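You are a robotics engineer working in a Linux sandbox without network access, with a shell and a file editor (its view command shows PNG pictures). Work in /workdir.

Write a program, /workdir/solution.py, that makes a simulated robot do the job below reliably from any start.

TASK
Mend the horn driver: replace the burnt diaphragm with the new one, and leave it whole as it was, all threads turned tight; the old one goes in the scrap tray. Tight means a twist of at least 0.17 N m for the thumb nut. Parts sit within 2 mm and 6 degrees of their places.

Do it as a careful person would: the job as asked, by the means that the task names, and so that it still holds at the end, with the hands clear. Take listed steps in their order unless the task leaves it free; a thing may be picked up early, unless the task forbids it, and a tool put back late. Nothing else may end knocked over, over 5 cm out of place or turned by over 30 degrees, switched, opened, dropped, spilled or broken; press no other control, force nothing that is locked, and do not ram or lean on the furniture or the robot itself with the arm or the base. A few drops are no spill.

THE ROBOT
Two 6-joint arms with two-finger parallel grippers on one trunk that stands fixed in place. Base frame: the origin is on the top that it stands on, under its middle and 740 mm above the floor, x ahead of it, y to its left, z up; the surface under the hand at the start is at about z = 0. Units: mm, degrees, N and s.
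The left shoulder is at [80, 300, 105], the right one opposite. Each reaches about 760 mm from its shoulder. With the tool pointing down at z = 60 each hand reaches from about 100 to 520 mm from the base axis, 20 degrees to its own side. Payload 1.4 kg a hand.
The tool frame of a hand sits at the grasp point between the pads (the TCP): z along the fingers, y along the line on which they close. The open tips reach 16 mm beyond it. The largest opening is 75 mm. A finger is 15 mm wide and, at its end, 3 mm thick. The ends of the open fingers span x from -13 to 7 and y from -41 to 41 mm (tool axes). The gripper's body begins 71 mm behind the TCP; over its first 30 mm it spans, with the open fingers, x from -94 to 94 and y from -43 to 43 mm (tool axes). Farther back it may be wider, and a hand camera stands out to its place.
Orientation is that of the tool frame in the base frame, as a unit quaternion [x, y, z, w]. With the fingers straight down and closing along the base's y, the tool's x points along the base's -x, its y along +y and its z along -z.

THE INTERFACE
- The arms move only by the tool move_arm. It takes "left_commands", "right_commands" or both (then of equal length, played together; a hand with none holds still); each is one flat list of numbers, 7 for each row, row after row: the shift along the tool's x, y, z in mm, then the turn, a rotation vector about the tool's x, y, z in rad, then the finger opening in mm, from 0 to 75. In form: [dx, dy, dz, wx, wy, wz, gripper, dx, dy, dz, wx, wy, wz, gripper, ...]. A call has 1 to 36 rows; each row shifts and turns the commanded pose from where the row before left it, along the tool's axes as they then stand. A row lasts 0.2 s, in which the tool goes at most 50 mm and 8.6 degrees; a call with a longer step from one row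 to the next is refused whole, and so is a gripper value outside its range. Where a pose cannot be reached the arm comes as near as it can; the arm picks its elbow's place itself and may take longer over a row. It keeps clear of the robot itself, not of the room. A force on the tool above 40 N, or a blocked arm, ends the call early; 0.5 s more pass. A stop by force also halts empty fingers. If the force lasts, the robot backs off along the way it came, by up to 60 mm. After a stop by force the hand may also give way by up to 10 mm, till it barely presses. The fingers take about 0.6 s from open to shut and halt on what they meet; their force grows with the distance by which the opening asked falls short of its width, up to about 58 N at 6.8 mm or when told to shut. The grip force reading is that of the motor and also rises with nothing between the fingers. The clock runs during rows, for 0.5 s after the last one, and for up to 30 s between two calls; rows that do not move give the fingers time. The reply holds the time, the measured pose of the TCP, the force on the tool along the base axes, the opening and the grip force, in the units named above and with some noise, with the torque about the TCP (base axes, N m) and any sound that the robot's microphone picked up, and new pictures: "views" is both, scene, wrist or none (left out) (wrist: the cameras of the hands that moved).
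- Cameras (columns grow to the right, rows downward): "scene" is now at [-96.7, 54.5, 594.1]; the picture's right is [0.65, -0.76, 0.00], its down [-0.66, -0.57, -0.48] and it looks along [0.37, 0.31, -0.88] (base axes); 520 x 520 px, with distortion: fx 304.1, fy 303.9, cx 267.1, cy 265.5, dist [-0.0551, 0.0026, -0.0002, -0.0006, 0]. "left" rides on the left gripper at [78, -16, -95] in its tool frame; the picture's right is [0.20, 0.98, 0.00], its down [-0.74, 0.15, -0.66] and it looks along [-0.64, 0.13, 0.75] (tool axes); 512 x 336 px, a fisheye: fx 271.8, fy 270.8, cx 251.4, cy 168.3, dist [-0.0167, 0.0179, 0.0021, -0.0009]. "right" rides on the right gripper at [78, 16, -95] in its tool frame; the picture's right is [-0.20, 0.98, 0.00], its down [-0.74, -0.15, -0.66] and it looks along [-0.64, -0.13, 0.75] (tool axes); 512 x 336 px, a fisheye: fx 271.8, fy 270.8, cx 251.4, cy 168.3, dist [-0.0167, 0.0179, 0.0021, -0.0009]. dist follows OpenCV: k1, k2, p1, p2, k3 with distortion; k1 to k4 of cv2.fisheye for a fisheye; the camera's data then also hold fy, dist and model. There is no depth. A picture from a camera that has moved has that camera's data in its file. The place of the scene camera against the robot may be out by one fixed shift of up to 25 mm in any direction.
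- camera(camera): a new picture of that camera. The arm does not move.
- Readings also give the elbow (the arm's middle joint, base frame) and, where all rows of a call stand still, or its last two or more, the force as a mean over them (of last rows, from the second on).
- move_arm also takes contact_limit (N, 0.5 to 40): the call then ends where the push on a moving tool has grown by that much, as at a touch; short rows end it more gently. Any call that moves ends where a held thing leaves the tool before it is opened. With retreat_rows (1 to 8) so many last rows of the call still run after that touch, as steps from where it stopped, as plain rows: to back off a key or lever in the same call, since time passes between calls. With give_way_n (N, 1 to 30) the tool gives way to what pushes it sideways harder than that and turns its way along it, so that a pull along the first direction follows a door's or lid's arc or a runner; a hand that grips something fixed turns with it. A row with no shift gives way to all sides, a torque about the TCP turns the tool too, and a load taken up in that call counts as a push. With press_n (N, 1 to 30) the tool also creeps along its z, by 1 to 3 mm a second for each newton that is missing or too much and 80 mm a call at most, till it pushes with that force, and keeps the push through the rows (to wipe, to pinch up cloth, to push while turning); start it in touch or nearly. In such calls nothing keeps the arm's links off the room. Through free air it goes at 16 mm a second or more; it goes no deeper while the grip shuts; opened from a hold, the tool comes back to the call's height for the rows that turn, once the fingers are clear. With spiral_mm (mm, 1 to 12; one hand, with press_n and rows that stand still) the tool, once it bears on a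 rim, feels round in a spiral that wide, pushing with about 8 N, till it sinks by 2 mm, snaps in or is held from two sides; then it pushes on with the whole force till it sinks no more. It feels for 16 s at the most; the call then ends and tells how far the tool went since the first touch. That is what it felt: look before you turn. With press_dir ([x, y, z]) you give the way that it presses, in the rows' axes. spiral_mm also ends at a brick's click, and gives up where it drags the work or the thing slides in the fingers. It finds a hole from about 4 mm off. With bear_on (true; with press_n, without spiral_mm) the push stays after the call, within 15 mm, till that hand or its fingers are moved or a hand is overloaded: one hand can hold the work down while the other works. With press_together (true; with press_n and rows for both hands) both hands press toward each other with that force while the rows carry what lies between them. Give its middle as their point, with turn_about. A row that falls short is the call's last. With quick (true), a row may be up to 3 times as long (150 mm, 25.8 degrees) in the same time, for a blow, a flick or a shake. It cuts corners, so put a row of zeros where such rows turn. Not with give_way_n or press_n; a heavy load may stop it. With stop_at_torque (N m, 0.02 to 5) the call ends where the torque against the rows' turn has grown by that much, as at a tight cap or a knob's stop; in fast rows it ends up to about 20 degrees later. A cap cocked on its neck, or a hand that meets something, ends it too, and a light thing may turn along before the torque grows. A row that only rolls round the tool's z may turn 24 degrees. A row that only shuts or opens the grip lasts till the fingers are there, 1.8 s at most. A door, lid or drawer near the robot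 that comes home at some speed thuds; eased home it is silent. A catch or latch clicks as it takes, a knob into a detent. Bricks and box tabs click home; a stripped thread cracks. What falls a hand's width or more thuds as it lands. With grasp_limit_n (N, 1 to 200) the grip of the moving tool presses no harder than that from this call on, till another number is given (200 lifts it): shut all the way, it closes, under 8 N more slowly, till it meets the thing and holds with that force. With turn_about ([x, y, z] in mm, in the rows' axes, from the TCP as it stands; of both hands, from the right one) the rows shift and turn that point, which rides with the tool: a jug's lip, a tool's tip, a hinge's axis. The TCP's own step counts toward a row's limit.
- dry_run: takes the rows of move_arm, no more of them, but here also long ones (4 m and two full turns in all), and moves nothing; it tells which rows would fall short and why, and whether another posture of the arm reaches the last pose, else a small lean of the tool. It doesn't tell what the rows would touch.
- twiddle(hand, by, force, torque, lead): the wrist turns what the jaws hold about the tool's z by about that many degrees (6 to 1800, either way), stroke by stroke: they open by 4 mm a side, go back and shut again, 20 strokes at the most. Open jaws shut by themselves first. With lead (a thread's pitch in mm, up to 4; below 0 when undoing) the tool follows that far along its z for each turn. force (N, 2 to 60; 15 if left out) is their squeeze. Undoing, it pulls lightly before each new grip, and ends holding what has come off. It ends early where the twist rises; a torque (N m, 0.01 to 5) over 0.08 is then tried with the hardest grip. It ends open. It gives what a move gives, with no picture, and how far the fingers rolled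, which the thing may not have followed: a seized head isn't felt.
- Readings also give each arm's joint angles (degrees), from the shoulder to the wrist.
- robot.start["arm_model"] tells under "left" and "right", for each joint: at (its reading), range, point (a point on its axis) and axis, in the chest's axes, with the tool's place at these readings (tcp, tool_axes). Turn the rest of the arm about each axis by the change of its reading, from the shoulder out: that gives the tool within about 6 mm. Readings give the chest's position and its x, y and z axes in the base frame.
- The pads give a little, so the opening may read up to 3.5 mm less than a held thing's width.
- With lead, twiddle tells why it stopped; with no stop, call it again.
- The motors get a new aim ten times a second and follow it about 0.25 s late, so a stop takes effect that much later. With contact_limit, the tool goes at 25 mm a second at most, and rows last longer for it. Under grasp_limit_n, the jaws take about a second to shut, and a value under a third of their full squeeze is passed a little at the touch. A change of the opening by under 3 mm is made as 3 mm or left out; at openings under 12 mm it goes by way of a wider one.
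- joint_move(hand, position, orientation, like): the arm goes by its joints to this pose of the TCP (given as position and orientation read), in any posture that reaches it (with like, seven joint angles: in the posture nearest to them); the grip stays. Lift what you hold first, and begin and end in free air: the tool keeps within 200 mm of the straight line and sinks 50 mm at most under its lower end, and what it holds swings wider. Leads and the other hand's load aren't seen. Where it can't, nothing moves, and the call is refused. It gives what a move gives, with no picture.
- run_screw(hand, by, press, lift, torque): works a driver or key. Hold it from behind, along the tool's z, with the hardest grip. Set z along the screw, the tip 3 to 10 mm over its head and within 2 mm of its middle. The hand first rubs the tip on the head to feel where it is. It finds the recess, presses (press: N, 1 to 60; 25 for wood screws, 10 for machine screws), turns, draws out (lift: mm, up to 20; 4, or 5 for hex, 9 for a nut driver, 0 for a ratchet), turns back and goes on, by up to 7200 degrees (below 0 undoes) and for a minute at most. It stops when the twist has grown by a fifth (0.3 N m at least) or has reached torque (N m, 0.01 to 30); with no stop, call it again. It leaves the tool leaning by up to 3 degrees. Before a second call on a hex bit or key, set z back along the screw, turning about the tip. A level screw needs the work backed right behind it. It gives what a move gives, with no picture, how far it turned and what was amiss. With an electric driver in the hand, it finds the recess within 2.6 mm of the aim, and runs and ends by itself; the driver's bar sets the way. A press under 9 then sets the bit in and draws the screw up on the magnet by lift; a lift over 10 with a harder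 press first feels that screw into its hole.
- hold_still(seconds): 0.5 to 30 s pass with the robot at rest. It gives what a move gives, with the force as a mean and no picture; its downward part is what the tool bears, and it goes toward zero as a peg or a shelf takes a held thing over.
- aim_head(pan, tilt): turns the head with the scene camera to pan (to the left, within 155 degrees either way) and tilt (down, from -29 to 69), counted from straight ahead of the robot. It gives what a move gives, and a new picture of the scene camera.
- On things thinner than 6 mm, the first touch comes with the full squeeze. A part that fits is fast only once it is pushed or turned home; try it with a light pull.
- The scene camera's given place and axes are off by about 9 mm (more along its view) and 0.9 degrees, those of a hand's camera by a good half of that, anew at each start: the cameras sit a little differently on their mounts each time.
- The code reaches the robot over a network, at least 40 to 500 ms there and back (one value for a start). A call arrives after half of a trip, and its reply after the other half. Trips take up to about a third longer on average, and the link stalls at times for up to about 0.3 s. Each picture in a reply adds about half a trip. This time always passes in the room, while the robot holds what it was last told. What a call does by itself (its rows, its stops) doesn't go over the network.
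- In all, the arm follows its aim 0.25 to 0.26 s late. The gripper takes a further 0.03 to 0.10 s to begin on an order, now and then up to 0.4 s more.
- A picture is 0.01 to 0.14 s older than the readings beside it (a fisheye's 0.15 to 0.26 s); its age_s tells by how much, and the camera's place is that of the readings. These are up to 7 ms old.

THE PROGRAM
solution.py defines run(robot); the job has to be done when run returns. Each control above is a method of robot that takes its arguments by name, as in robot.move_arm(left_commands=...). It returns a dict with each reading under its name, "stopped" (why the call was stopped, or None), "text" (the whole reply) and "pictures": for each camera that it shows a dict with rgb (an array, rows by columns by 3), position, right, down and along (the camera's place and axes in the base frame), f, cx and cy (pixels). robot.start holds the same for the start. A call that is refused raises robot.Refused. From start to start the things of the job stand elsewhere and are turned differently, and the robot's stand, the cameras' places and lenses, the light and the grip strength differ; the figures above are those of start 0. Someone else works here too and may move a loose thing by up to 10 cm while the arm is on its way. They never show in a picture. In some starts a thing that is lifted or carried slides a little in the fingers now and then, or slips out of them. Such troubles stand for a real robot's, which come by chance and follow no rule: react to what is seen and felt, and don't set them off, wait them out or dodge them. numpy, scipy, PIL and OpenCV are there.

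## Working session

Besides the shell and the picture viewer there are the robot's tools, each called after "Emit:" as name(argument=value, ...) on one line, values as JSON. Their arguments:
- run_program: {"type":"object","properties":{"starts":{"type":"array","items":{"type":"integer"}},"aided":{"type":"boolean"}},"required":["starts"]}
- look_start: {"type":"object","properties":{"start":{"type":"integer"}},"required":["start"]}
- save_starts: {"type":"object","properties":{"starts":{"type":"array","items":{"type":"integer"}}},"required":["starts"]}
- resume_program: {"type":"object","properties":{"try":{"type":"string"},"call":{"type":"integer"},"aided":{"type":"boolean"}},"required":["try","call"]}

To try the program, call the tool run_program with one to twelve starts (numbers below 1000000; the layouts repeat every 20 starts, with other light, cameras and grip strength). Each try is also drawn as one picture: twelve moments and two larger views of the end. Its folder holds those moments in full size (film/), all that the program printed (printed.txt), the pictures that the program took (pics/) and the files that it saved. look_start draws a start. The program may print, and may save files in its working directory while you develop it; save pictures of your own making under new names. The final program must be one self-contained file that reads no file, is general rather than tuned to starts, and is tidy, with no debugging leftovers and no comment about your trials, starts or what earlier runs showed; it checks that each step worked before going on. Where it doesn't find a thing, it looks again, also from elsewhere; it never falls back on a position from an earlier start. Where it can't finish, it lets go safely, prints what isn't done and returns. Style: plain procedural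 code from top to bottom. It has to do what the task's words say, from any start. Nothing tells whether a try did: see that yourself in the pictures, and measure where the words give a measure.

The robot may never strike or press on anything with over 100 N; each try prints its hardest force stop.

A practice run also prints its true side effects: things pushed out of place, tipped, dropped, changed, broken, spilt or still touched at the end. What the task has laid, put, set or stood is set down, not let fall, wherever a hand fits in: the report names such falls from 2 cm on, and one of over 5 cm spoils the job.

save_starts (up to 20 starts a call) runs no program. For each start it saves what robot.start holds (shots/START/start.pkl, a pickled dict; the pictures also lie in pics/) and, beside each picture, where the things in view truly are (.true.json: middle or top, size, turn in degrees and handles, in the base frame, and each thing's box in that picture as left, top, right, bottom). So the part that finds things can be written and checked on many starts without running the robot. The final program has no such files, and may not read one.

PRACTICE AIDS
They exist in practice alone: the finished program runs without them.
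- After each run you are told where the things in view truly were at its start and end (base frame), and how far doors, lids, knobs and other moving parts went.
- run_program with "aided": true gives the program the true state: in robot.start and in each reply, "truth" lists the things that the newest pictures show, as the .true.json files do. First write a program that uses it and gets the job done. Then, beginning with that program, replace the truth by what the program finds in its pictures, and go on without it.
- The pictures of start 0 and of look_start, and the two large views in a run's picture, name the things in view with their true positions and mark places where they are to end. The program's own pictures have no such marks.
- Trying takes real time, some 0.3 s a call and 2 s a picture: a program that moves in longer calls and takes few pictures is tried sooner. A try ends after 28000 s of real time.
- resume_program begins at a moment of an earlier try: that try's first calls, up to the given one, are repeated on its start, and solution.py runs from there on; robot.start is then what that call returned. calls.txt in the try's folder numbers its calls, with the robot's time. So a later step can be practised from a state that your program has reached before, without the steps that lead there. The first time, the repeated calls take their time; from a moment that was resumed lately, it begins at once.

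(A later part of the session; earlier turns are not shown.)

Emit:
run_program(starts=[1,4], aided=true)

```text
start 1: the program ran to its end; ended at 323 s after 184 calls; force stops 0; side effects: none; picture: runs/013_start1/film.png
truly, at the start (base frame, mm): new diaphragm middle [193.0, -156.0, 27.0], turned -21.0 degrees; driver back cap middle [271.0, 105.0, 80.0], turned -90.0 degrees; thumb nut middle [229.0, 105.0, 86.0], turned -90.0 degrees; thumb nut middle [313.0, 57.0, 86.0], turned -90.0 degrees; thumb nut middle [313.0, 153.0, 86.0], turned -90.0 degrees; scrap tray inside top [255.0, 260.0, 20.0], turned -90.0 degrees; yellow patch plug middle [413.0, -394.0, 7.0], turned 0.0 degrees; green patch plug middle [413.0, 414.0, 7.0], turned 180.0 degrees; yellow patch plug middle [327.0, -394.0, 7.0], turned 0.0 degrees; scrap tray middle [255.0, 260.0, 29.0], turned -90.0 degrees; driver leaflet middle [584.0, 318.0, 133.0], turned -88.0 degrees; green patch plug middle [327.0, 414.0, 7.0], turned -180.0 degrees; blue patch plug middle [288.0, -394.0, 7.0], turned 0.0 degrees; red patch plug middle [288.0, 414.0, 7.0], turned 180.0 degrees; horn driver magnet middle [285.0, 105.0, 49.0], turned -90.0 degrees; yellow patch lead middle [370.0, -500.0, 3.0]
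truly, at the end (base frame, mm): new diaphragm middle [317.0, -5.0, 27.0], turned 24.0 degrees; driver back cap middle [274.0, 103.0, 80.0], turned -94.0 degrees; thumb nut middle [224.0, 29.0, 29.0], turned -129.0 degrees; thumb nut middle [313.0, 52.0, 86.0], turned -93.0 degrees; thumb nut middle [319.0, 149.0, 86.0], turned -94.0 degrees; scrap tray inside top [255.0, 260.0, 20.0], turned -90.0 degrees; yellow patch plug middle [413.0, -394.0, 7.0], turned 0.0 degrees; yellow patch plug middle [327.0, -394.0, 7.0], turned 0.0 degrees; driver leaflet middle [584.0, 318.0, 133.0], turned -88.0 degrees; green patch plug middle [413.0, 414.0, 7.0], turned 180.0 degrees; scrap tray middle [255.0, 260.0, 29.0], turned -90.0 degrees; blue patch plug middle [288.0, -394.0, 7.0], turned 0.0 degrees; green patch plug middle [327.0, 414.0, 7.0], turned -180.0 degrees; red patch plug middle [288.0, 414.0, 7.0], turned 180.0 degrees; horn driver magnet middle [288.0, 103.0, 49.0], turned -94.0 degrees; yellow patch lead middle [370.0, -500.0, 3.0]
Trying again: the thumb nut is not on its seat
Trying again: the thumb nut slipped out of the fingers
Trying again: the thumb nut is not where it was
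Trying again: the thumb nut slipped out of the fingers
Trying again: the thumb nut slipped out of the fingers
Not done: take off thumb nut 2; take off thumb nut 3; take off the back cap; lay the burnt diaphragm in the scrap tray; fit the new diaphragm; fit the back cap; screw on and tighten thumb nut 3; screw on and tighten thumb nut 2; screw on and tighten thumb nut 1

start 4: the program ran to its end; ended at 439 s after 289 calls; force stops 4, the hardest at 47 N; side effects: hd burnt was dropped, not set down; picture: runs/013_start4/film.png
truly, at the start (base frame, mm): new diaphragm middle [287.0, 85.0, 27.0], turned -7.0 degrees; driver back cap middle [271.0, 305.0, 80.0], turned -90.0 degrees; thumb nut middle [229.0, 305.0, 86.0], turned -90.0 degrees; thumb nut middle [313.0, 257.0, 86.0], turned -90.0 degrees; thumb nut middle [313.0, 353.0, 86.0], turned -90.0 degrees; scrap tray inside top [255.0, 460.0, 20.0], turned -90.0 degrees; yellow patch lead middle [370.0, -300.0, 3.0]; horn driver magnet middle [285.0, 305.0, 49.0], turned -90.0 degrees; yellow patch plug middle [413.0, -194.0, 7.0], turned 0.0 degrees; driver board middle [315.0, 210.0, 12.0], turned -90.0 degrees; yellow patch plug middle [327.0, -194.0, 7.0], turned 0.0 degrees; blue patch plug middle [288.0, -194.0, 7.0], turned 0.0 degrees; blue patch lead middle [245.0, -300.0, 3.0]; driver leaflet middle [579.0, 446.0, 133.0], turned -90.0 degrees; scrap tray middle [255.0, 460.0, 29.0], turned -90.0 degrees; blue patch plug middle [202.0, -194.0, 7.0], turned 0.0 degrees
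truly, at the end (base frame, mm): new diaphragm middle [287.0, 85.0, 27.0], turned -7.0 degrees; driver back cap middle [314.0, 189.0, 28.0], turned -90.0 degrees; thumb nut middle [231.0, 213.0, 29.0], turned 66.0 degrees; thumb nut middle [398.0, 267.0, 29.0], turned -65.0 degrees; thumb nut middle [364.0, 385.0, 29.0], turned -67.0 degrees; burnt diaphragm middle [235.0, 469.0, 31.0], turned -118.0 degrees; scrap tray inside top [255.0, 463.0, 20.0], turned -91.0 degrees; yellow patch lead middle [370.0, -300.0, 3.0]; horn driver magnet middle [285.0, 305.0, 49.0], turned -90.0 degrees; yellow patch plug middle [413.0, -194.0, 7.0], turned 0.0 degrees; yellow patch plug middle [327.0, -194.0, 7.0], turned 0.0 degrees; driver board middle [315.0, 210.0, 12.0], turned -90.0 degrees; blue patch plug middle [288.0, -194.0, 7.0], turned 0.0 degrees; blue patch lead middle [245.0, -300.0, 3.0]; driver leaflet middle [579.0, 446.0, 133.0], turned -90.0 degrees; blue patch plug middle [202.0, -194.0, 7.0], turned 0.0 degrees
Trying again: the burnt diaphragm slipped out of the fingers
Trying again: stopped in row 1 (left hand): the force on the tool passed its limit at 44 N (the readings are from after the stop); the commanded pose is now the measured one
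Trying again: stopped in row 1 (left hand): the force on the tool passed its limit at 44 N (the readings are from after the stop); the commanded pose is now the measured one
Trying again: stopped in row 1 (left hand): the force on the tool passed its limit at 42 N (the readings are from after the stop); the commanded pose is now the measured one
Trying again: stopped in row 1 (left hand): the force on the tool passed its limit at 47 N (the readings are from after the stop); the commanded pose is now the measured one
Not done: lay the burnt diaphragm in the scrap tray; fit the new diaphragm; fit the back cap; screw on and tighten thumb nut 3; screw on and tighten thumb nut 2; screw on and tighten thumb nut 1
```

```bash
cd /workdir && ls && ls runs && wc -l src/*.py dev/*
```

```text
__pycache__
dev
pics
runs
shots
solution.py
src
start0
002_start1
003_start1
004_start1
005_start0
005_start2
005_start4
005_start6
006_start4
007_start4
008_start4
009_start4
010_start4
011_start4
012_start4
013_start1
013_start4
   137 src/a_geom.py
   216 src/b_fit.py
    98 src/c_find.py
   233 src/d_arm.py
   235 src/e_see.py
   214 src/f_handle.py
   151 src/g_nuts.py
    78 src/z_main.py
    28 dev/base.py
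     8 dev/build.sh
     9 dev/crop.py
    91 dev/dbg.py
    45 dev/e1.py
    56 dev/e2.py
    34 dev/e3.py
    60 dev/e4.py
    67 dev/e5.py
    61 dev/edge.py
    12 dev/fing.pkl
    49 dev/lib.py
    19 dev/lint.py
     4 dev/log.sh
    17 dev/mont.py
    12 dev/show.py
    11 dev/t1.py
    52 dev/t2.py
     8 dev/t3.py
    60 dev/t4.py
    24 dev/t5.py
    26 dev/t6.py
    20 dev/t7.py
    16 dev/t8.py
    60 dev/vis.py
  2211 total
```

```bash
cd /workdir && cat src/a_geom.py src/b_fit.py
```

```text
import math

import cv2
import numpy as np
from scipy.spatial.transform import Rotation

# Sizes in mm. A shape is a list of upright drums (x, y, radius, bottom, top, edges), where
# edges names the outlines to look for: t = top rim, b = bottom rim, s = sides.
BOARD_Z = 16.0
PLATE_Z = 68.0
TRAVEL_Z = 135.0
WORK_AREA = np.array([300.0, 0, 0])
STUDS = [(56 * math.cos(a), 56 * math.sin(a)) for a in np.radians([180, 60, -60])]
MAGNET = ([(0, 0, 70, BOARD_Z, 56, ''), (0, 0, 67.4, 56, PLATE_Z, 't')]
          + [(x, y, 2.4, PLATE_Z, 81.1, 'bts') for x, y in STUDS])
# The parts. Each shows a circle of this radius and colour at the height top. It is held with the
# TCP at the height hold, and meets its seat when it is still lead above it.
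NUT = {'name': 'thumb nut', 'top': 24.5, 'radius': 11.7, 'colour': 'brass', 'span': 12, 'symmetry': 0,
       'hold': 27, 'opening': 40, 'force': 35, 'lead': 2,
       'shape': [(0, 0, 7.1, 0, 12.6, 'bs'), (0, 0, 12, 12.6, 24.4, 'bts'), (0, 0, 10.4, 24.4, 26.2, 't')]}
CAP = {'name': 'back cap', 'top': 22, 'radius': 27.15, 'colour': 'blue', 'span': 67, 'symmetry': 120,
       'hold': 24, 'opening': 72, 'force': 25, 'lead': 13,
       'shape': ([(0, 0, 27.15, 0, 21, 'bts'), (0, 0, 25, 21, 23.2, 't')]
                 + [(x, y, 10.6, 0, 5, 'bt') for x, y in STUDS] + [(x, y, 3.4, 4.9, 5, 't') for x, y in STUDS])}
NEW = {'name': 'new diaphragm', 'top': 16, 'radius': 22.6, 'colour': 'bright', 'span': 23, 'symmetry': 0,
       'hold': 24, 'opening': 60, 'force': 8, 'lead': 6,
       'shape': [(0, 0, 17.5, 0, 6, ''), (0, 0, 22.6, 6.6, 15.5, 'bts'), (0, 0, 17.2, 15.5, 16.6, 't')]}
BURNT = dict(NEW, name='burnt diaphragm', colour='dark', force=12,
             shape=[(0, 0, 17.5, 0, 7, ''), (0, 0, 22.35, 7.5, 15.5, 'bts'), (0, 0, 17.55, 15.5, 16.6, 't')])
TRAY = {'side': 94, 'floor': 20, 'rim': 42}
# The nuts: height of the foot when home and when off the thread, and the turn between, in degrees.
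HOME_Z, FREE_Z, THREAD = 73.0, 79.0, 2160
TIGHT = 0.17
# Where to aim next when a part does not go into its seat.
SHIFTS = [(0, 0), (0, 0), (1.5, 0), (-1.5, 0), (0, 1.5), (0, -1.5)]
# A finger's outline as its camera sees it: (x, distance from the gripping face, z).
FINGER = np.array([[7.8, 20.2, -45], [7.9, 7.4, -14.5], [7.7, 2.6, 12.2], [7.7, 0, 12.7],
                   [-5.1, -0.4, 10.5], [-55.3, 2.7, -45]])
DOWN = np.diag([-1.0, 1.0, -1.0])


class Mishap(Exception):
    """A step did not work out."""


# ---------------------------------------------------------------- poses and cameras

def frame(place=(0, 0, 0), axes=np.eye(3)):
    pose = np.eye(4)
    pose[:3, :3], pose[:3, 3] = axes, place
    return pose


def turn(degrees):
    return Rotation.from_rotvec(degrees, degrees=True).as_matrix()


def turn_of(axes):
    return Rotation.from_matrix(axes).as_rotvec(degrees=True)


def inv(pose):
    return frame(-pose[:3, :3].T @ pose[:3, 3], pose[:3, :3].T)


def apply(pose, points):
    return np.asarray(points, float) @ pose[:3, :3].T + pose[:3, 3]


def norm(vector):
    return float(np.linalg.norm(vector))


def wrap(angle, period=360):
    return (angle + period / 2) % period - period / 2


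def about_z(angle):
    return frame(axes=turn([0, 0, angle]))


def raised(pose, height):
    return frame([0, 0, height]) @ pose


def lean(pose):
    """Angle between a part's axis and the vertical."""
    return math.degrees(math.acos(np.clip(pose[2, 2], -1, 1)))


def levelled(pose):
    return frame(pose[:3, 3], turn([0, 0, math.degrees(math.atan2(pose[1, 0] - pose[0, 1], pose[0, 0] + pose[1, 1]))]))


def camera_pose(pic):
    axes = np.array([pic['right'], pic['down'], pic['along']], float).T
    return frame(pic['position'], Rotation.from_matrix(axes).as_matrix())


def project(pic, points):
    """Pixels of points given in the camera's frame."""
    k = pic['dist']
    r = np.maximum(np.hypot(points[..., 0], points[..., 1]), 1e-9)
    if pic['model'] == 'fisheye':
        t = np.arctan2(r, points[..., 2])
        scale = t * np.polyval([k[3], k[2], k[1], k[0], 1], t * t) / r
    else:
        t = np.minimum(r / np.maximum(points[..., 2], 1e-6), 2.0)
        scale = t * np.polyval([k[4], k[1], k[0], 1], t * t) / r
    return points[..., :2] * scale[..., None] * [pic['f'], pic['fy']] + [pic['cx'], pic['cy']]


def rays(pic, pixels):
    """Unit directions of pixels in the camera's frame."""
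    k = pic['dist']
    xy = (np.asarray(pixels, float) - [pic['cx'], pic['cy']]) / [pic['f'], pic['fy']]
    t = d = np.maximum(np.linalg.norm(xy, axis=-1, keepdims=True), 1e-9)
    fisheye = pic['model'] == 'fisheye'
    for _ in range(8):
        t = d / np.polyval([k[3], k[2], k[1], k[0], 1] if fisheye else [k[4], k[1], k[0], 1], t * t)
    t = t if fisheye else np.arctan(t)
    return np.concatenate([np.sin(t) * xy / d, np.cos(t)], -1)


def sample(image, pixels):
    flat = pixels.reshape(-1, pixels.shape[-2], 2).astype(np.float32)
    values = cv2.remap(image, flat, None, cv2.INTER_LINEAR, borderMode=cv2.BORDER_REPLICATE)
    return values.reshape(pixels.shape[:-1] + image.shape[2:])


def tone(pic):
    if 'tone' not in pic:
        lifted = 16 * np.sqrt(np.asarray(pic['rgb'], np.float32) + 6)
        pic['tone'] = cv2.GaussianBlur(lifted, (0, 0), 0.7)
    return pic['tone']


# ---------------------------------------------------------------- fitting outlines to pictures

def moved(shape, x, y, z):
    return [(a + x, b + y, r, low + z, high + z, edges) for a, b, r, low, high, edges in shape]


def outline(shape, eye, gap=1.5):
    """Points and tangents of a shape's rims and sides, seen from eye."""
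    points, tangents = [], []
    for x, y, r, low, high, edges in shape:
        a = np.linspace(0, 2 * np.pi, int(2 * np.pi * r / min(gap, r / 8)), endpoint=False)
        for z in [low] * ('b' in edges) + [high] * ('t' in edges):
            points.append(np.stack([x + r * np.cos(a), y + r * np.sin(a), z + 0 * a], 1))
            tangents.append(np.stack([-np.sin(a), np.cos(a), 0 * a], 1))
        away = math.hypot(eye[0] - x, eye[1] - y)
        if 's' in edges and away > 1.5 * r:
            z = np.arange(low + 1, high - 0.5, gap)
            for side in (1, -1):
                b = math.atan2(eye[1] - y, eye[0] - x) + side * math.acos(r / away)
                points.append(np.stack([x + r * math.cos(b) + 0 * z, y + r * math.sin(b) + 0 * z, z], 1))
                tangents.append(np.tile([0.0, 0.0, 1.0], (len(z), 1)))
    return np.vstack(points), np.vstack(tangents)


def behind_drums(points, eye, shape, grow):
    way = eye - points
    a = np.maximum(way[:, 0] ** 2 + way[:, 1] ** 2, 1e-9)
    rise = np.where(np.abs(way[:, 2]) < 1e-6, 1e-6, way[:, 2])
    hidden = np.zeros(len(points), bool)
    for x, y, r, low, high, _ in shape:
        u, v = points[:, 0] - x, points[:, 1] - y
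        b = u * way[:, 0] + v * way[:, 1]
        root = np.sqrt(np.maximum(b * b - a * (u * u + v * v - (r + grow) ** 2), 0))
        t0, t1 = (low - points[:, 2]) / rise, (high + grow - points[:, 2]) / rise
        enter = np.maximum(np.maximum((-b - root) / a, np.minimum(t0, t1)), 0)
        hidden |= np.minimum(np.minimum((root - b) / a, np.maximum(t0, t1)), 1) > enter
    return hidden


def behind_fingers(points, eye, width):
    """Which points (tool frame) the fingers or the gripper's body hide from the hand's camera."""
    sides = [(1, 0, 0, 9.5), (0, -1, 0, 1.0), (-1, 0, 0.73, 15.5)]
    pieces = (sides + [(0, 0, 1, 15), (0, 1, 0.18, 6.3)], sides + [(0, 0, 1, -12), (0, 1, 0.43, 3.5)])
    hidden = (eye[0] - points[:, 0]) > 2.6 * (points[:, 2] - eye[2])
    for side in (1, -1):
        start, end = (p * [1, side, 1] - [0, width / 2, 0] for p in (points, eye))
        for piece in np.array(pieces):
            room = piece[:, 3] - start @ piece[:, :3].T
            speed = (end - start) @ piece[:, :3].T
            t = room / np.where(np.abs(speed) < 1e-9, 1e-9, speed)
            enter = np.where(speed < 0, t, 0).max(1)
            hidden |= np.where(speed >= 0, t, 1).min(1) > np.maximum(enter, 0)
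    return hidden


def in_sight(pic, points):
    """Which points (camera frame) lie in the picture and are not hidden by the hand."""
    pixels = project(pic, points)
    rows, columns = pic['rgb'].shape[:2]
    seen = (pixels > 3).all(-1) & (pixels < [columns - 4, rows - 4]).all(-1)
    if 'mount' in pic:
        seen &= ~behind_fingers(apply(pic['mount'], points), pic['mount'][:3, 3], pic['width'])
    return seen


def visible_outline(pic, shape, pose, covers=()):
    """The visible part of the outline of a shape at pose (camera frame); covers stand before it."""
    eye = inv(pose)[:3, 3]
    points, tangents = outline(shape, eye)
    seen = in_sight(pic, apply(pose, points)) & ~behind_drums(points, eye, shape, -0.3)
    for cover, where in covers:
        seen &= ~behind_drums(apply(inv(where) @ pose, points), inv(where)[:3, 3], cover, 1.5)
    return points[seen], tangents[seen]


def pixels_and_normals(pic, pose, points, tangents):
    pixels = project(pic, apply(pose, points))
    along = project(pic, apply(pose, points + 0.1 * tangents)) - pixels
    along /= np.maximum(np.linalg.norm(along, axis=1, keepdims=True), 1e-9)
    return pixels, along[:, ::-1] * [1, -1]


def nearest_edges(pic, pixels, normals, reach, brighter=False):
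    """Offset along each normal to the best edge within reach, and that edge's strength."""
    steps = np.arange(-reach - 1, reach + 1.01, 0.5)
    line = pixels[:, None] + steps[:, None] * normals[:, None]
    along = normals[:, None, ::-1] * [1, -1]
    profile = sum(sample(tone(pic), line + k * along) for k in (-1, 0, 1)) / 3
    change = profile[:, 2:] - profile[:, :-2]
    slope = np.maximum(change.mean(2), 0) if brighter else np.linalg.norm(change, axis=2)
    steps, middle = steps[2:-2], slope[:, 1:-1]
    peak = (middle >= slope[:, 2:]) & (middle > slope[:, :-2])
    merit = peak * (middle if brighter else np.sqrt(middle)) * np.exp(-0.5 * (steps / (0.8 * reach)) ** 2)
    best, each = merit.argmax(1), np.arange(len(pixels))
    a, b, c = (slope[each, best + k] for k in range(3))
    offset = steps[best] + 0.25 * np.clip((a - c) / np.minimum(a - 2 * b + c, -1e-6), -2, 2)
    return offset, np.where(merit.max(1) > 0, b, 0)


def nudged(pose, step, pivot):
    """Pose shifted by step[:3] and turned by step[3:] about pivot, in its own axes."""
    axes = turn(step[3:])
    return pose @ frame(pivot + step[:3] - axes @ pivot, axes)


def align(sights, guess, slack, pivot, reaches, start=None, brighter=False):
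    """Fit a pose to edges. sights(pose) lists (picture, points, tangents); slack is how far, in mm
    and degrees, the pose is expected to be from guess. Gives the pose and the share of points on edges."""
    pose, pivot, share = guess if start is None else start, np.asarray(pivot, float), 0.0
    stiffness = 1 / np.asarray(slack, float) ** 2
    for reach in reaches:
        found = []
        for pic, points, tangents in sights(pose):
            if len(points) >= 8:
                pixels, normals = pixels_and_normals(pic, pose, points, tangents)
                offset, strength = nearest_edges(pic, pixels, normals, reach, brighter)
                found.append((pic, points, pixels + offset[:, None] * normals, normals, strength))
        if not found:
            return pose, 0.0
        strength = np.concatenate([item[4] for item in found])

        def misses(trial):
            return np.concatenate([((project(pic, apply(trial, points)) - goal) * normals).sum(1)
                                   for pic, points, goal, normals, _ in found])

        slopes = np.stack([(misses(nudged(pose, 0.01 * e, pivot)) - misses(pose)) / 0.01 for e in np.eye(6)], 1)
        relative = inv(guess) @ pose
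        drift = np.r_[apply(relative, pivot) - pivot, turn_of(relative[:3, :3])]
        miss, step = misses(pose), np.zeros(6)
        for scale in reach * np.array([1, 0.5, 0.3, 0.25, 0.25]):
            weight = 0.3 * np.clip(strength / 12, 0, 1) ** 2 / (1 + ((miss + slopes @ step) / scale) ** 2)
            step = -np.linalg.solve(slopes.T @ (weight[:, None] * slopes) + np.diag(stiffness),
                                    slopes.T @ (weight * miss) + stiffness * drift)
        pose = nudged(pose, step, pivot)
        share = float(np.mean((np.abs(miss + slopes @ step) < 0.9) & (strength > 5)))
    return pose, share


def edge_maps(pic):
    """How clear an edge is at each pixel, for twelve directions."""
    if 'edges' not in pic:
        gx, gy = cv2.Sobel(tone(pic), -1, 1, 0) / 8, cv2.Sobel(tone(pic), -1, 0, 1) / 8
        slopes = [np.linalg.norm(gx * math.cos(a) + gy * math.sin(a), axis=2) for a in np.arange(12) * np.pi / 12]
        pic['edges'] = np.array([cv2.GaussianBlur(np.clip(slopes[k] - slopes[k - 6], 0, 8), (0, 0), 1.3)
                                 for k in range(12)])
    return pic['edges']


def best_shifts(pic, pixels, normals, reach, count):
    """The shifts in the picture that lay an outline best on edges."""
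    maps = [np.pad(m, reach) for m in edge_maps(pic)]
    kinds = np.round(np.arctan2(normals[:, 1], normals[:, 0]) * 12 / np.pi).astype(int) % 12
    size = 2 * reach + 1
    merit = sum(maps[k][v:v + size, u:u + size] for (u, v), k in zip(np.round(pixels).astype(int), kinds))
    shifts = []
    for _ in range(count):
        v, u = np.unravel_index(merit.argmax(), merit.shape)
        shifts.append(np.array([u, v]) - reach)
        merit[max(v - 5, 0):v + 6, max(u - 5, 0):u + 7] = -1
    return shifts


def on_edges(pic, shape, pose, covers):
    """How well a shape's outline lies on the picture's edges."""
    pixels, normals = pixels_and_normals(pic, pose, *visible_outline(pic, shape, pose, covers))
    kinds = np.round(np.arctan2(normals[:, 1], normals[:, 0]) * 12 / np.pi).astype(int) % 12
    u, v = np.round(pixels).astype(int).T
    return edge_maps(pic)[kinds, v, u].sum() / (len(u) + 20)


def fit(pic, shape, guess, slack, search=0, covers=(), pivot=(0, 0, 0), spin=0):
    """Pose (camera frame) of a shape near guess and how well it fits, 0 to 1. It is sought within
    search pixels, and within spin degrees about its own axis."""
    def sights(pose):
        return [(pic, *visible_outline(pic, shape, pose, covers))]

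    _, points, tangents = sights(guess)[0]
    if len(points) < 20:
        return guess, 0.0
    starts, reaches = [guess], (7, 5, 4, 3, 3, 2, 2, 2)
    if search:
        pixels, normals = pixels_and_normals(pic, guess, points, tangents)
        middle = apply(guess, points).mean(0)
        for shift in best_shifts(pic, pixels, normals, search, 3):
            way = rays(pic, project(pic, middle) + shift)
            starts.append(frame(way * norm(middle) - middle) @ guess)
    fits = [align(sights, guess, slack, pivot, reaches, start) for start in starts]
    pose, share = max(fits, key=lambda result: result[1])
    if spin:
        turns = [about_z(angle) for angle in np.arange(-spin, spin + 1, 2.0)]
        best = max(turns, key=lambda by: on_edges(pic, shape, pose @ by, covers))
        fits.append(align(sights, guess @ best, slack, pivot, reaches, pose @ best))
    return max(fits, key=lambda result: result[1])


def finger_outline(width):
    points, tangents = [], []
    for side in (1, -1):
        corners = FINGER * [1, side, 1] + [0, side * width / 2, 0]
        for a, b, count in zip(corners, corners[1:], (14, 14, 2, 6, 24)):
            points.append(a + (np.arange(count)[:, None] + 0.5) / count * (b - a))
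            tangents.append(np.tile(side * (a - b) / norm(b - a), (count, 1)))
    return np.vstack(points), np.vstack(tangents)


def fit_mount(pics, nominal):
    """The camera's true pose on its hand, from the dark fingers in its pictures."""
    def sights(_):
        return [(pic, *finger_outline(pic['width'])) for pic in pics]

    fits = [align(sights, inv(nominal), [4, 4, 4, 0.3, 0.3, 0.3], nominal[:3, 3], (16, 12, 8, 5, 3, 2, 2),
                  inv(nominal) @ frame(shift), True) for shift in ([0, 0, 0], [5, 0, 4], [-5, 0, -4])]
    pose, share = max(fits, key=lambda result: result[1])
    return inv(pose), share
```

```bash
cd /workdir && cat src/c_find.py src/d_arm.py
```

```text
# ---------------------------------------------------------------- finding things in a picture

def plan_view(pic, camera, middle, span, z, step):
    """The picture laid flat on the level z: its grid of places, their tones and which are in sight."""
    ticks = np.arange(-span, span + 0.1, step)
    grid = np.stack(np.broadcast_arrays(middle[0] + ticks, middle[1] + ticks[:, None], z), -1)
    points = apply(inv(camera), grid)
    seen = in_sight(pic, points.reshape(-1, 3)).reshape(grid.shape[:2])
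    return grid, sample(tone(pic), project(pic, points)), seen


def tint(pic, tones, colour):
    """How much these tones of the picture have the named colour, 0 to 1."""
    red, green, blue = np.moveaxis(np.log(tones), -1, 0)
    usual = math.log(np.median(tone(pic)[::4, ::4, 1]))
    amount = {'blue': np.minimum(blue - red - 0.3, 3 * (green - red)),
              'red': np.minimum(red - green, red - blue + 0.2) - 0.45,
              'brass': np.minimum(red - blue - 0.03, 0.65 - red + green),
              'bright': red - usual - 0.05,
              'dark': np.minimum(usual - green - 0.1, 0.65 - red + green)}[colour]
    return np.clip(amount / 0.2, 0, 1)


def peaks(merit, apart, count):
    merit, found = merit.copy(), []
    for _ in range(count):
        v, u = np.unravel_index(merit.argmax(), merit.shape)
        found.append(((v, u), float(merit[v, u])))
        cv2.circle(merit, (int(u), int(v)), int(apart), -9.0, -1)
    return found


def cell_offsets(reach):
    ticks = np.arange(-math.ceil(reach), math.ceil(reach) + 1)
    return ticks + 1j * ticks[:, None]


def blend(values, weights):
    return cv2.filter2D(values.astype(float), -1, weights.astype(float), borderType=cv2.BORDER_CONSTANT)


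def circles(pic, camera, part, foot, middle, span):
    """The likeliest places of a part that stands on the level foot, within span of middle."""
    step = min(part['radius'] / 10, 3.0)
    grid, tones, seen = plan_view(pic, camera, middle, span + part['radius'], foot + part['top'], step)
    offsets = cell_offsets(15 * max(part['radius'] / step / 10, 1))
    away = np.abs(offsets) * step / part['radius']
    slope = cv2.Sobel(tones, -1, 1, 0) / 8 + 1j * cv2.Sobel(tones, -1, 0, 1) / 8
    field = (slope ** 2).sum(2) / ((np.abs(slope) ** 2).sum(2) + 25) * seen
    ring = np.exp(-0.5 * ((away - 1) * part['radius'] / (0.6 * step + 0.02 * part['radius'])) ** 2)
    ring = ring / ring.sum() * np.exp(2j * np.angle(offsets))
    inside, outside = away < 0.95, (away > 1.2) & (away < 1.5)
    roundness = np.maximum(blend(field.real, ring.real) + blend(field.imag, ring.imag), 0)
    contrast = blend(tint(pic, tones, part['colour']) * seen, inside / inside.sum() - outside / outside.sum())
    found = peaks(roundness ** 2 * (0.3 + contrast), part['radius'] / step, 3)
    return [np.r_[grid[cell][:2], foot] for cell, merit in found if merit > 0.08]


def coloured(pic, part, pose):
    """How much the top of a part at pose (camera frame) has that part's colour."""
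    spots = cell_offsets(6).ravel() * part['radius'] / 6
    spots = spots[np.abs(spots) < 0.92 * part['radius']]
    points = apply(pose, np.c_[spots.real, spots.imag, np.full(len(spots), part['top'])])
    seen = in_sight(pic, points)
    return float((tint(pic, sample(tone(pic), project(pic, points)), part['colour']) * seen).sum() / (seen.sum() + 5))


def tray_in(pic, camera, middle, span):
    """The middle of the red scrap tray, or None."""
    grid, tones, seen = plan_view(pic, camera, middle, span, TRAY['rim'] - 6, 3.0)
    red = tint(pic, tones, 'red')
    offsets, best = cell_offsets(TRAY['side'] / 3) * 3, (0.3, None)
    for angle in np.radians(np.arange(0, 90, 7.5)):
        turned = offsets * np.exp(1j * angle)
        square = np.maximum(np.abs(turned.real), np.abs(turned.imag)) < TRAY['side'] / 2 + 2
        (cell, value), = peaks(blend((1.5 * red - 0.5) * seen, square / square.sum()), 1, 1)
        if value > best[0]:
            best = value, grid[cell]
    return best[1]


def bare_board(pic, camera, driver, shape):
    """A grid of places round the driver, and which of them are bare board."""
    grid, tones, seen = plan_view(pic, camera, driver[:3, 3], 300, BOARD_Z, 3.0)
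    logs = np.log(tones)
    edges = np.sqrt((cv2.Sobel(logs, -1, 1, 0) ** 2 + cv2.Sobel(logs, -1, 0, 1) ** 2).sum(2)) / 8
    hues = cv2.blur(logs - logs.mean(2, keepdims=True), (3, 3))
    places = apply(inv(driver), grid)
    hidden = behind_drums(places.reshape(-1, 3), (inv(driver) @ camera)[:3, 3], shape, 10).reshape(seen.shape)
    smooth = seen & (edges < 0.05) & ~hidden
    usual = np.median(hues[smooth & (np.linalg.norm(places[..., :2], axis=2) < 150)], 0)
    bare = (hidden | smooth & (np.linalg.norm(hues - usual, axis=2) < 0.045)).astype(np.uint8)
    reached = hidden.astype(np.uint8)
    for _ in range(70):
        reached = cv2.dilate(reached, cv2.getStructuringElement(cv2.MORPH_CROSS, (3, 3))) * bare
    return grid[..., :2], cv2.morphologyEx(reached, cv2.MORPH_CLOSE, np.ones((3, 3)))
# ---------------------------------------------------------------- one arm
# An arm is a dict. Its true pose is the read one plus an error that is learnt from its camera:
# steady offsets of the joints and of the room, and a rest that holds until the next picture.

RADII = np.arange(100, 521, 15)


def new_arm(robot, name):
    side = 1 if name == 'left' else -1
    axes = np.array([[0.2031 * side, 0.9791, 0], [-0.7383, 0.1532 * side, -0.6569], [-0.6432, 0.1334 * side, 0.754]])
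    mount = frame([78, -16 * side, -95.5], Rotation.from_matrix(axes.T).as_matrix())
    spread = np.array([1.5, 1, 1, 1, 2, 2, 4, 15, 15, 3, 4.0])
    arm = {'robot': robot, 'name': name, 'reply': robot.start, 'grip': 75.0, 'mount': mount, 'calibrated': False,
           'model': {key: np.array(value, float) for key, value in robot.start['arm_model'][name].items()},
           'chest': frame(robot.start['chest position'], np.array(robot.start['chest axes'], float).T),
           'offsets': np.zeros(11), 'doubt': np.diag(spread ** 2), 'rest': np.zeros(6),
           'held': None, 'hold': None, 'meant': None}
    arm['base'] = apply(arm['chest'], arm['model']['point'][0])[:2]
    arm['home'] = read_pose(arm)[:3, 3]
    arm['ceilings'] = [next((z for z in np.arange(TRAVEL_Z, 20, -10)
                             if reaches(arm, upright([*arm['base'] + [r, 0], z + 5], 0))), 0.0) for r in RADII]
    return arm


def reading(arm, what):
    return np.array(arm['reply'][arm['name'] + '_' + what], float)


def read_pose(arm):
    return frame(reading(arm, 'position'), Rotation.from_quat(reading(arm, 'orientation')).as_matrix())


def chain(arm, angles):
    """The tool's pose at these joint angles, and how a degree of each joint shifts and turns it."""
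    model, link, joints = arm['model'], arm['chest'], []
    for point, axis, change in zip(model['point'], model['axis'], angles - model['at']):
        joints.append((apply(link, point), link[:3, :3] @ axis))
        axes = turn(axis * change)
        link = link @ frame(point - axes @ point, axes)
    pose = link @ frame(model['tcp'], model['tool_axes'].T)
    points, axes = np.array(joints).transpose(1, 0, 2)
    return pose, np.c_[np.radians(np.cross(axes, pose[:3, 3] - points)), axes].T


def difference(pose, goal):
    return np.r_[goal[:3, 3] - pose[:3, 3], turn_of(goal[:3, :3] @ pose[:3, :3].T)]


def displaced(pose, by):
    return frame(pose[:3, 3] + by[:3], turn(by[3:]) @ pose[:3, :3])


def joints_for(arm, goal, angles):
    for _ in range(12):
        pose, slopes = chain(arm, angles)
        step = np.linalg.solve(slopes.T @ slopes + 1e-3 * np.eye(7), slopes.T @ difference(pose, goal))
        angles = angles + step / max(1.0, np.abs(step).max() / 25)
        if np.abs(step).max() < 0.3:
            break
    return angles


def error_slopes(arm, angles):
    pose, slopes = chain(arm, angles)
    return np.c_[slopes, np.eye(6)[:, :3], np.r_[np.radians(np.cross([0, 0, 1], pose[:3, 3])), 0, 0, 1]]


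def error_at(arm, angles):
    return error_slopes(arm, angles) @ arm['offsets'] + arm['rest']


def tool(arm):
    return displaced(read_pose(arm), error_at(arm, reading(arm, 'joint angles')))


def camera(arm):
    return tool(arm) @ arm['mount']


def learn(arm, true):
    """Take in a measured true pose of the tool."""
    slopes, doubt = error_slopes(arm, reading(arm, 'joint angles')), arm['doubt']
    error = difference(read_pose(arm), true)
    gain = doubt @ slopes.T @ np.linalg.inv(slopes @ doubt @ slopes.T + np.diag([4, 4, 4, 0.5, 0.5, 0.8]))
    arm['offsets'] = arm['offsets'] + gain @ (error - slopes @ arm['offsets'])
    arm['doubt'] = doubt - gain @ slopes @ doubt
    arm['rest'] = error - slopes @ arm['offsets']


def upright(place, yaw):
    return frame(place, turn([0, 0, yaw]) @ DOWN)


def yaw_of(pose):
    return math.degrees(math.atan2(-pose[0, 1], pose[1, 1]))


def heading(arm, place):
    """The yaw at which the wrist is in the middle of its range over this place."""
    return math.degrees(math.atan2(place[1] - arm['base'][1], place[0] - arm['base'][0]))


def twist(arm, pose):
    return wrap(yaw_of(pose) - heading(arm, pose[:3, 3]))


def reaches(arm, pose):
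    angles = joints_for(arm, pose, arm['model']['at'])
    low, high = arm['model']['range'].T
    margin = np.minimum((high - low) / 2 - 0.5, 1.0)
    return gap(chain(arm, angles)[0], pose)[0] < 1 and bool(np.all((angles > low + margin) & (angles < high - margin)))


def ceiling(arm, place):
    """How high the hand can travel over this place, pointing down."""
    return float(np.interp(norm(place[:2] - arm['base']), RADII, arm['ceilings'], 0, 0))


def gap(pose, goal):
    by = difference(pose, goal)
    return norm(by[:3]), norm(by[3:])


def rows_along(arm, poses, step=25.0, angle=7.0, start=None):
    """Rows that take the tool from where it is, or from start, through these true poses."""
    here, angles, rows = tool(arm) if start is None else start, reading(arm, 'joint angles'), []
    last = displaced(here, -error_at(arm, angles))
    for goal in poses:
        by = difference(here, goal)
        count = max(1, math.ceil(max(norm(by[:3]) / step, norm(by[3:]) / angle)))
        for k in range(1, count + 1):
            pose = displaced(here, by * k / count)
            angles = joints_for(arm, displaced(pose, -error_at(arm, angles)), angles)
            aim = displaced(pose, -error_at(arm, angles))
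            change, last = inv(last) @ aim, aim
            rows.append([*change[:3, 3], *np.radians(turn_of(change[:3, :3]))])
        here = goal
    return rows


def still(count):
    return [[0.0] * 6] * count


def holding(arm):
    return abs(reading(arm, 'width') - 2 * arm['held']['radius'] + 1) < 3 and reading(arm, 'finger_force') > 3


def play(arm, rows, **options):
    """Run rows. Tells whether a torque limit ended them; any other stop, or a lost part, is a mishap."""
    for first in range(0, len(rows), 36):
        flat = [float(value) for row in rows[first:first + 36] for value in [*row, arm['grip']]]
        arm['reply'] = arm['robot'].move_arm(**{arm['name'] + '_commands': flat}, **options)
        stopped, arm['meant'] = arm['reply']['stopped'], None
        if arm['held'] and not holding(arm):
            part, arm['held'] = arm['held'], None
            part.update(pose=frame([*(tool(arm) @ arm['hold'])[:2, 3], BOARD_Z]), fitted=False)
            raise Mishap('the %s slipped out of the fingers' % part['name'])
        if stopped and 'torque' not in stopped:
            raise Mishap(stopped)
        if stopped:
            return True
    return False


def move(arm, goal, within=3.0, tries=5):
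    """Go to goal, and make up for the soft joints until the readings are within so many mm of it."""
    for _ in range(tries):
        distance, angle = gap(tool(arm), goal)
        if distance <= within and angle <= max(within, 1.5):
            break
        play(arm, rows_along(arm, [goal]))


def rise(arm):
    here = tool(arm)
    if here[2, 3] < ceiling(arm, here[:3, 3]) - 8:
        out = here @ frame([0, 0, -25])
        top = upright([*out[:2, 3], ceiling(arm, out[:3, 3])], yaw_of(here))
        play(arm, rows_along(arm, [out, top] if top[2, 3] > out[2, 3] else [top]))
        move(arm, top, 8, 2)


def travel(arm, place, yaw):
    """Rise, and go over place at the travelling height."""
    rise(arm)
    here = tool(arm)
    ends = np.array([[*here[:2, 3], twist(arm, here)], [*place[:2], wrap(yaw - heading(arm, place))]])
    count = math.ceil(max(norm(ends[1, :2] - ends[0, :2]) / 24, abs(ends[1, 2] - ends[0, 2]) / 6.5, 1))
    poses = [upright([*p[:2], ceiling(arm, p)], heading(arm, p) + p[2]) for p in np.linspace(*ends, count + 1)[1:]]
    play(arm, rows_along(arm, poses, 35, 8))
    move(arm, poses[-1], 8, 2)


def lower(arm, goal, lead, depth):
    """Feel the way down to goal until the tool bears on something, or is depth below goal. The tool
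    is kept on goal's vertical until it is lead above it. Gives the height over goal at the end."""
    heights, waits = [tool(arm)[2, 3] - goal[2, 3]], 0
    for _ in range(40):
        off = norm((tool(arm) - goal)[:2, 3])
        if heights[-1] < lead + 0.5 or reading(arm, 'wrist_force')[2] > 4:
            aim = raised(tool(arm), -2)
        elif heights[-1] < lead + 4 and off > 0.7 and waits < 5:
            aim, waits = raised(goal, heights[-1] - 0.3), waits + 1
        else:
            aim = raised(goal, heights[-1] - 2)
        play(arm, rows_along(arm, [aim]))
        heights.append(tool(arm)[2, 3] - goal[2, 3])
        stalled = len(heights) > 2 and heights[-3] - heights[-1] < 1 and reading(arm, 'wrist_force')[2] > 4
        if stalled or heights[-1] < -depth:
            break
    return heights[-1]


def set_grip(arm, opening, force=200):
    arm['grip'] = float(opening)
    play(arm, still(2), grasp_limit_n=force)


def picture(arm):
    play(arm, still(1), views='wrist')
    return dict(arm['reply']['pictures'][arm['name']], mount=arm['mount'], width=float(reading(arm, 'width')))


def calibrate(arm):
    """Find where the camera sits against the fingers."""
    pics = []
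    for opening in (45, 75):
        set_grip(arm, opening)
        pics.append(picture(arm))
    mount, share = fit_mount(pics, arm['mount'])
    if share > 0.6:
        arm.update(mount=mount, calibrated=True)
```

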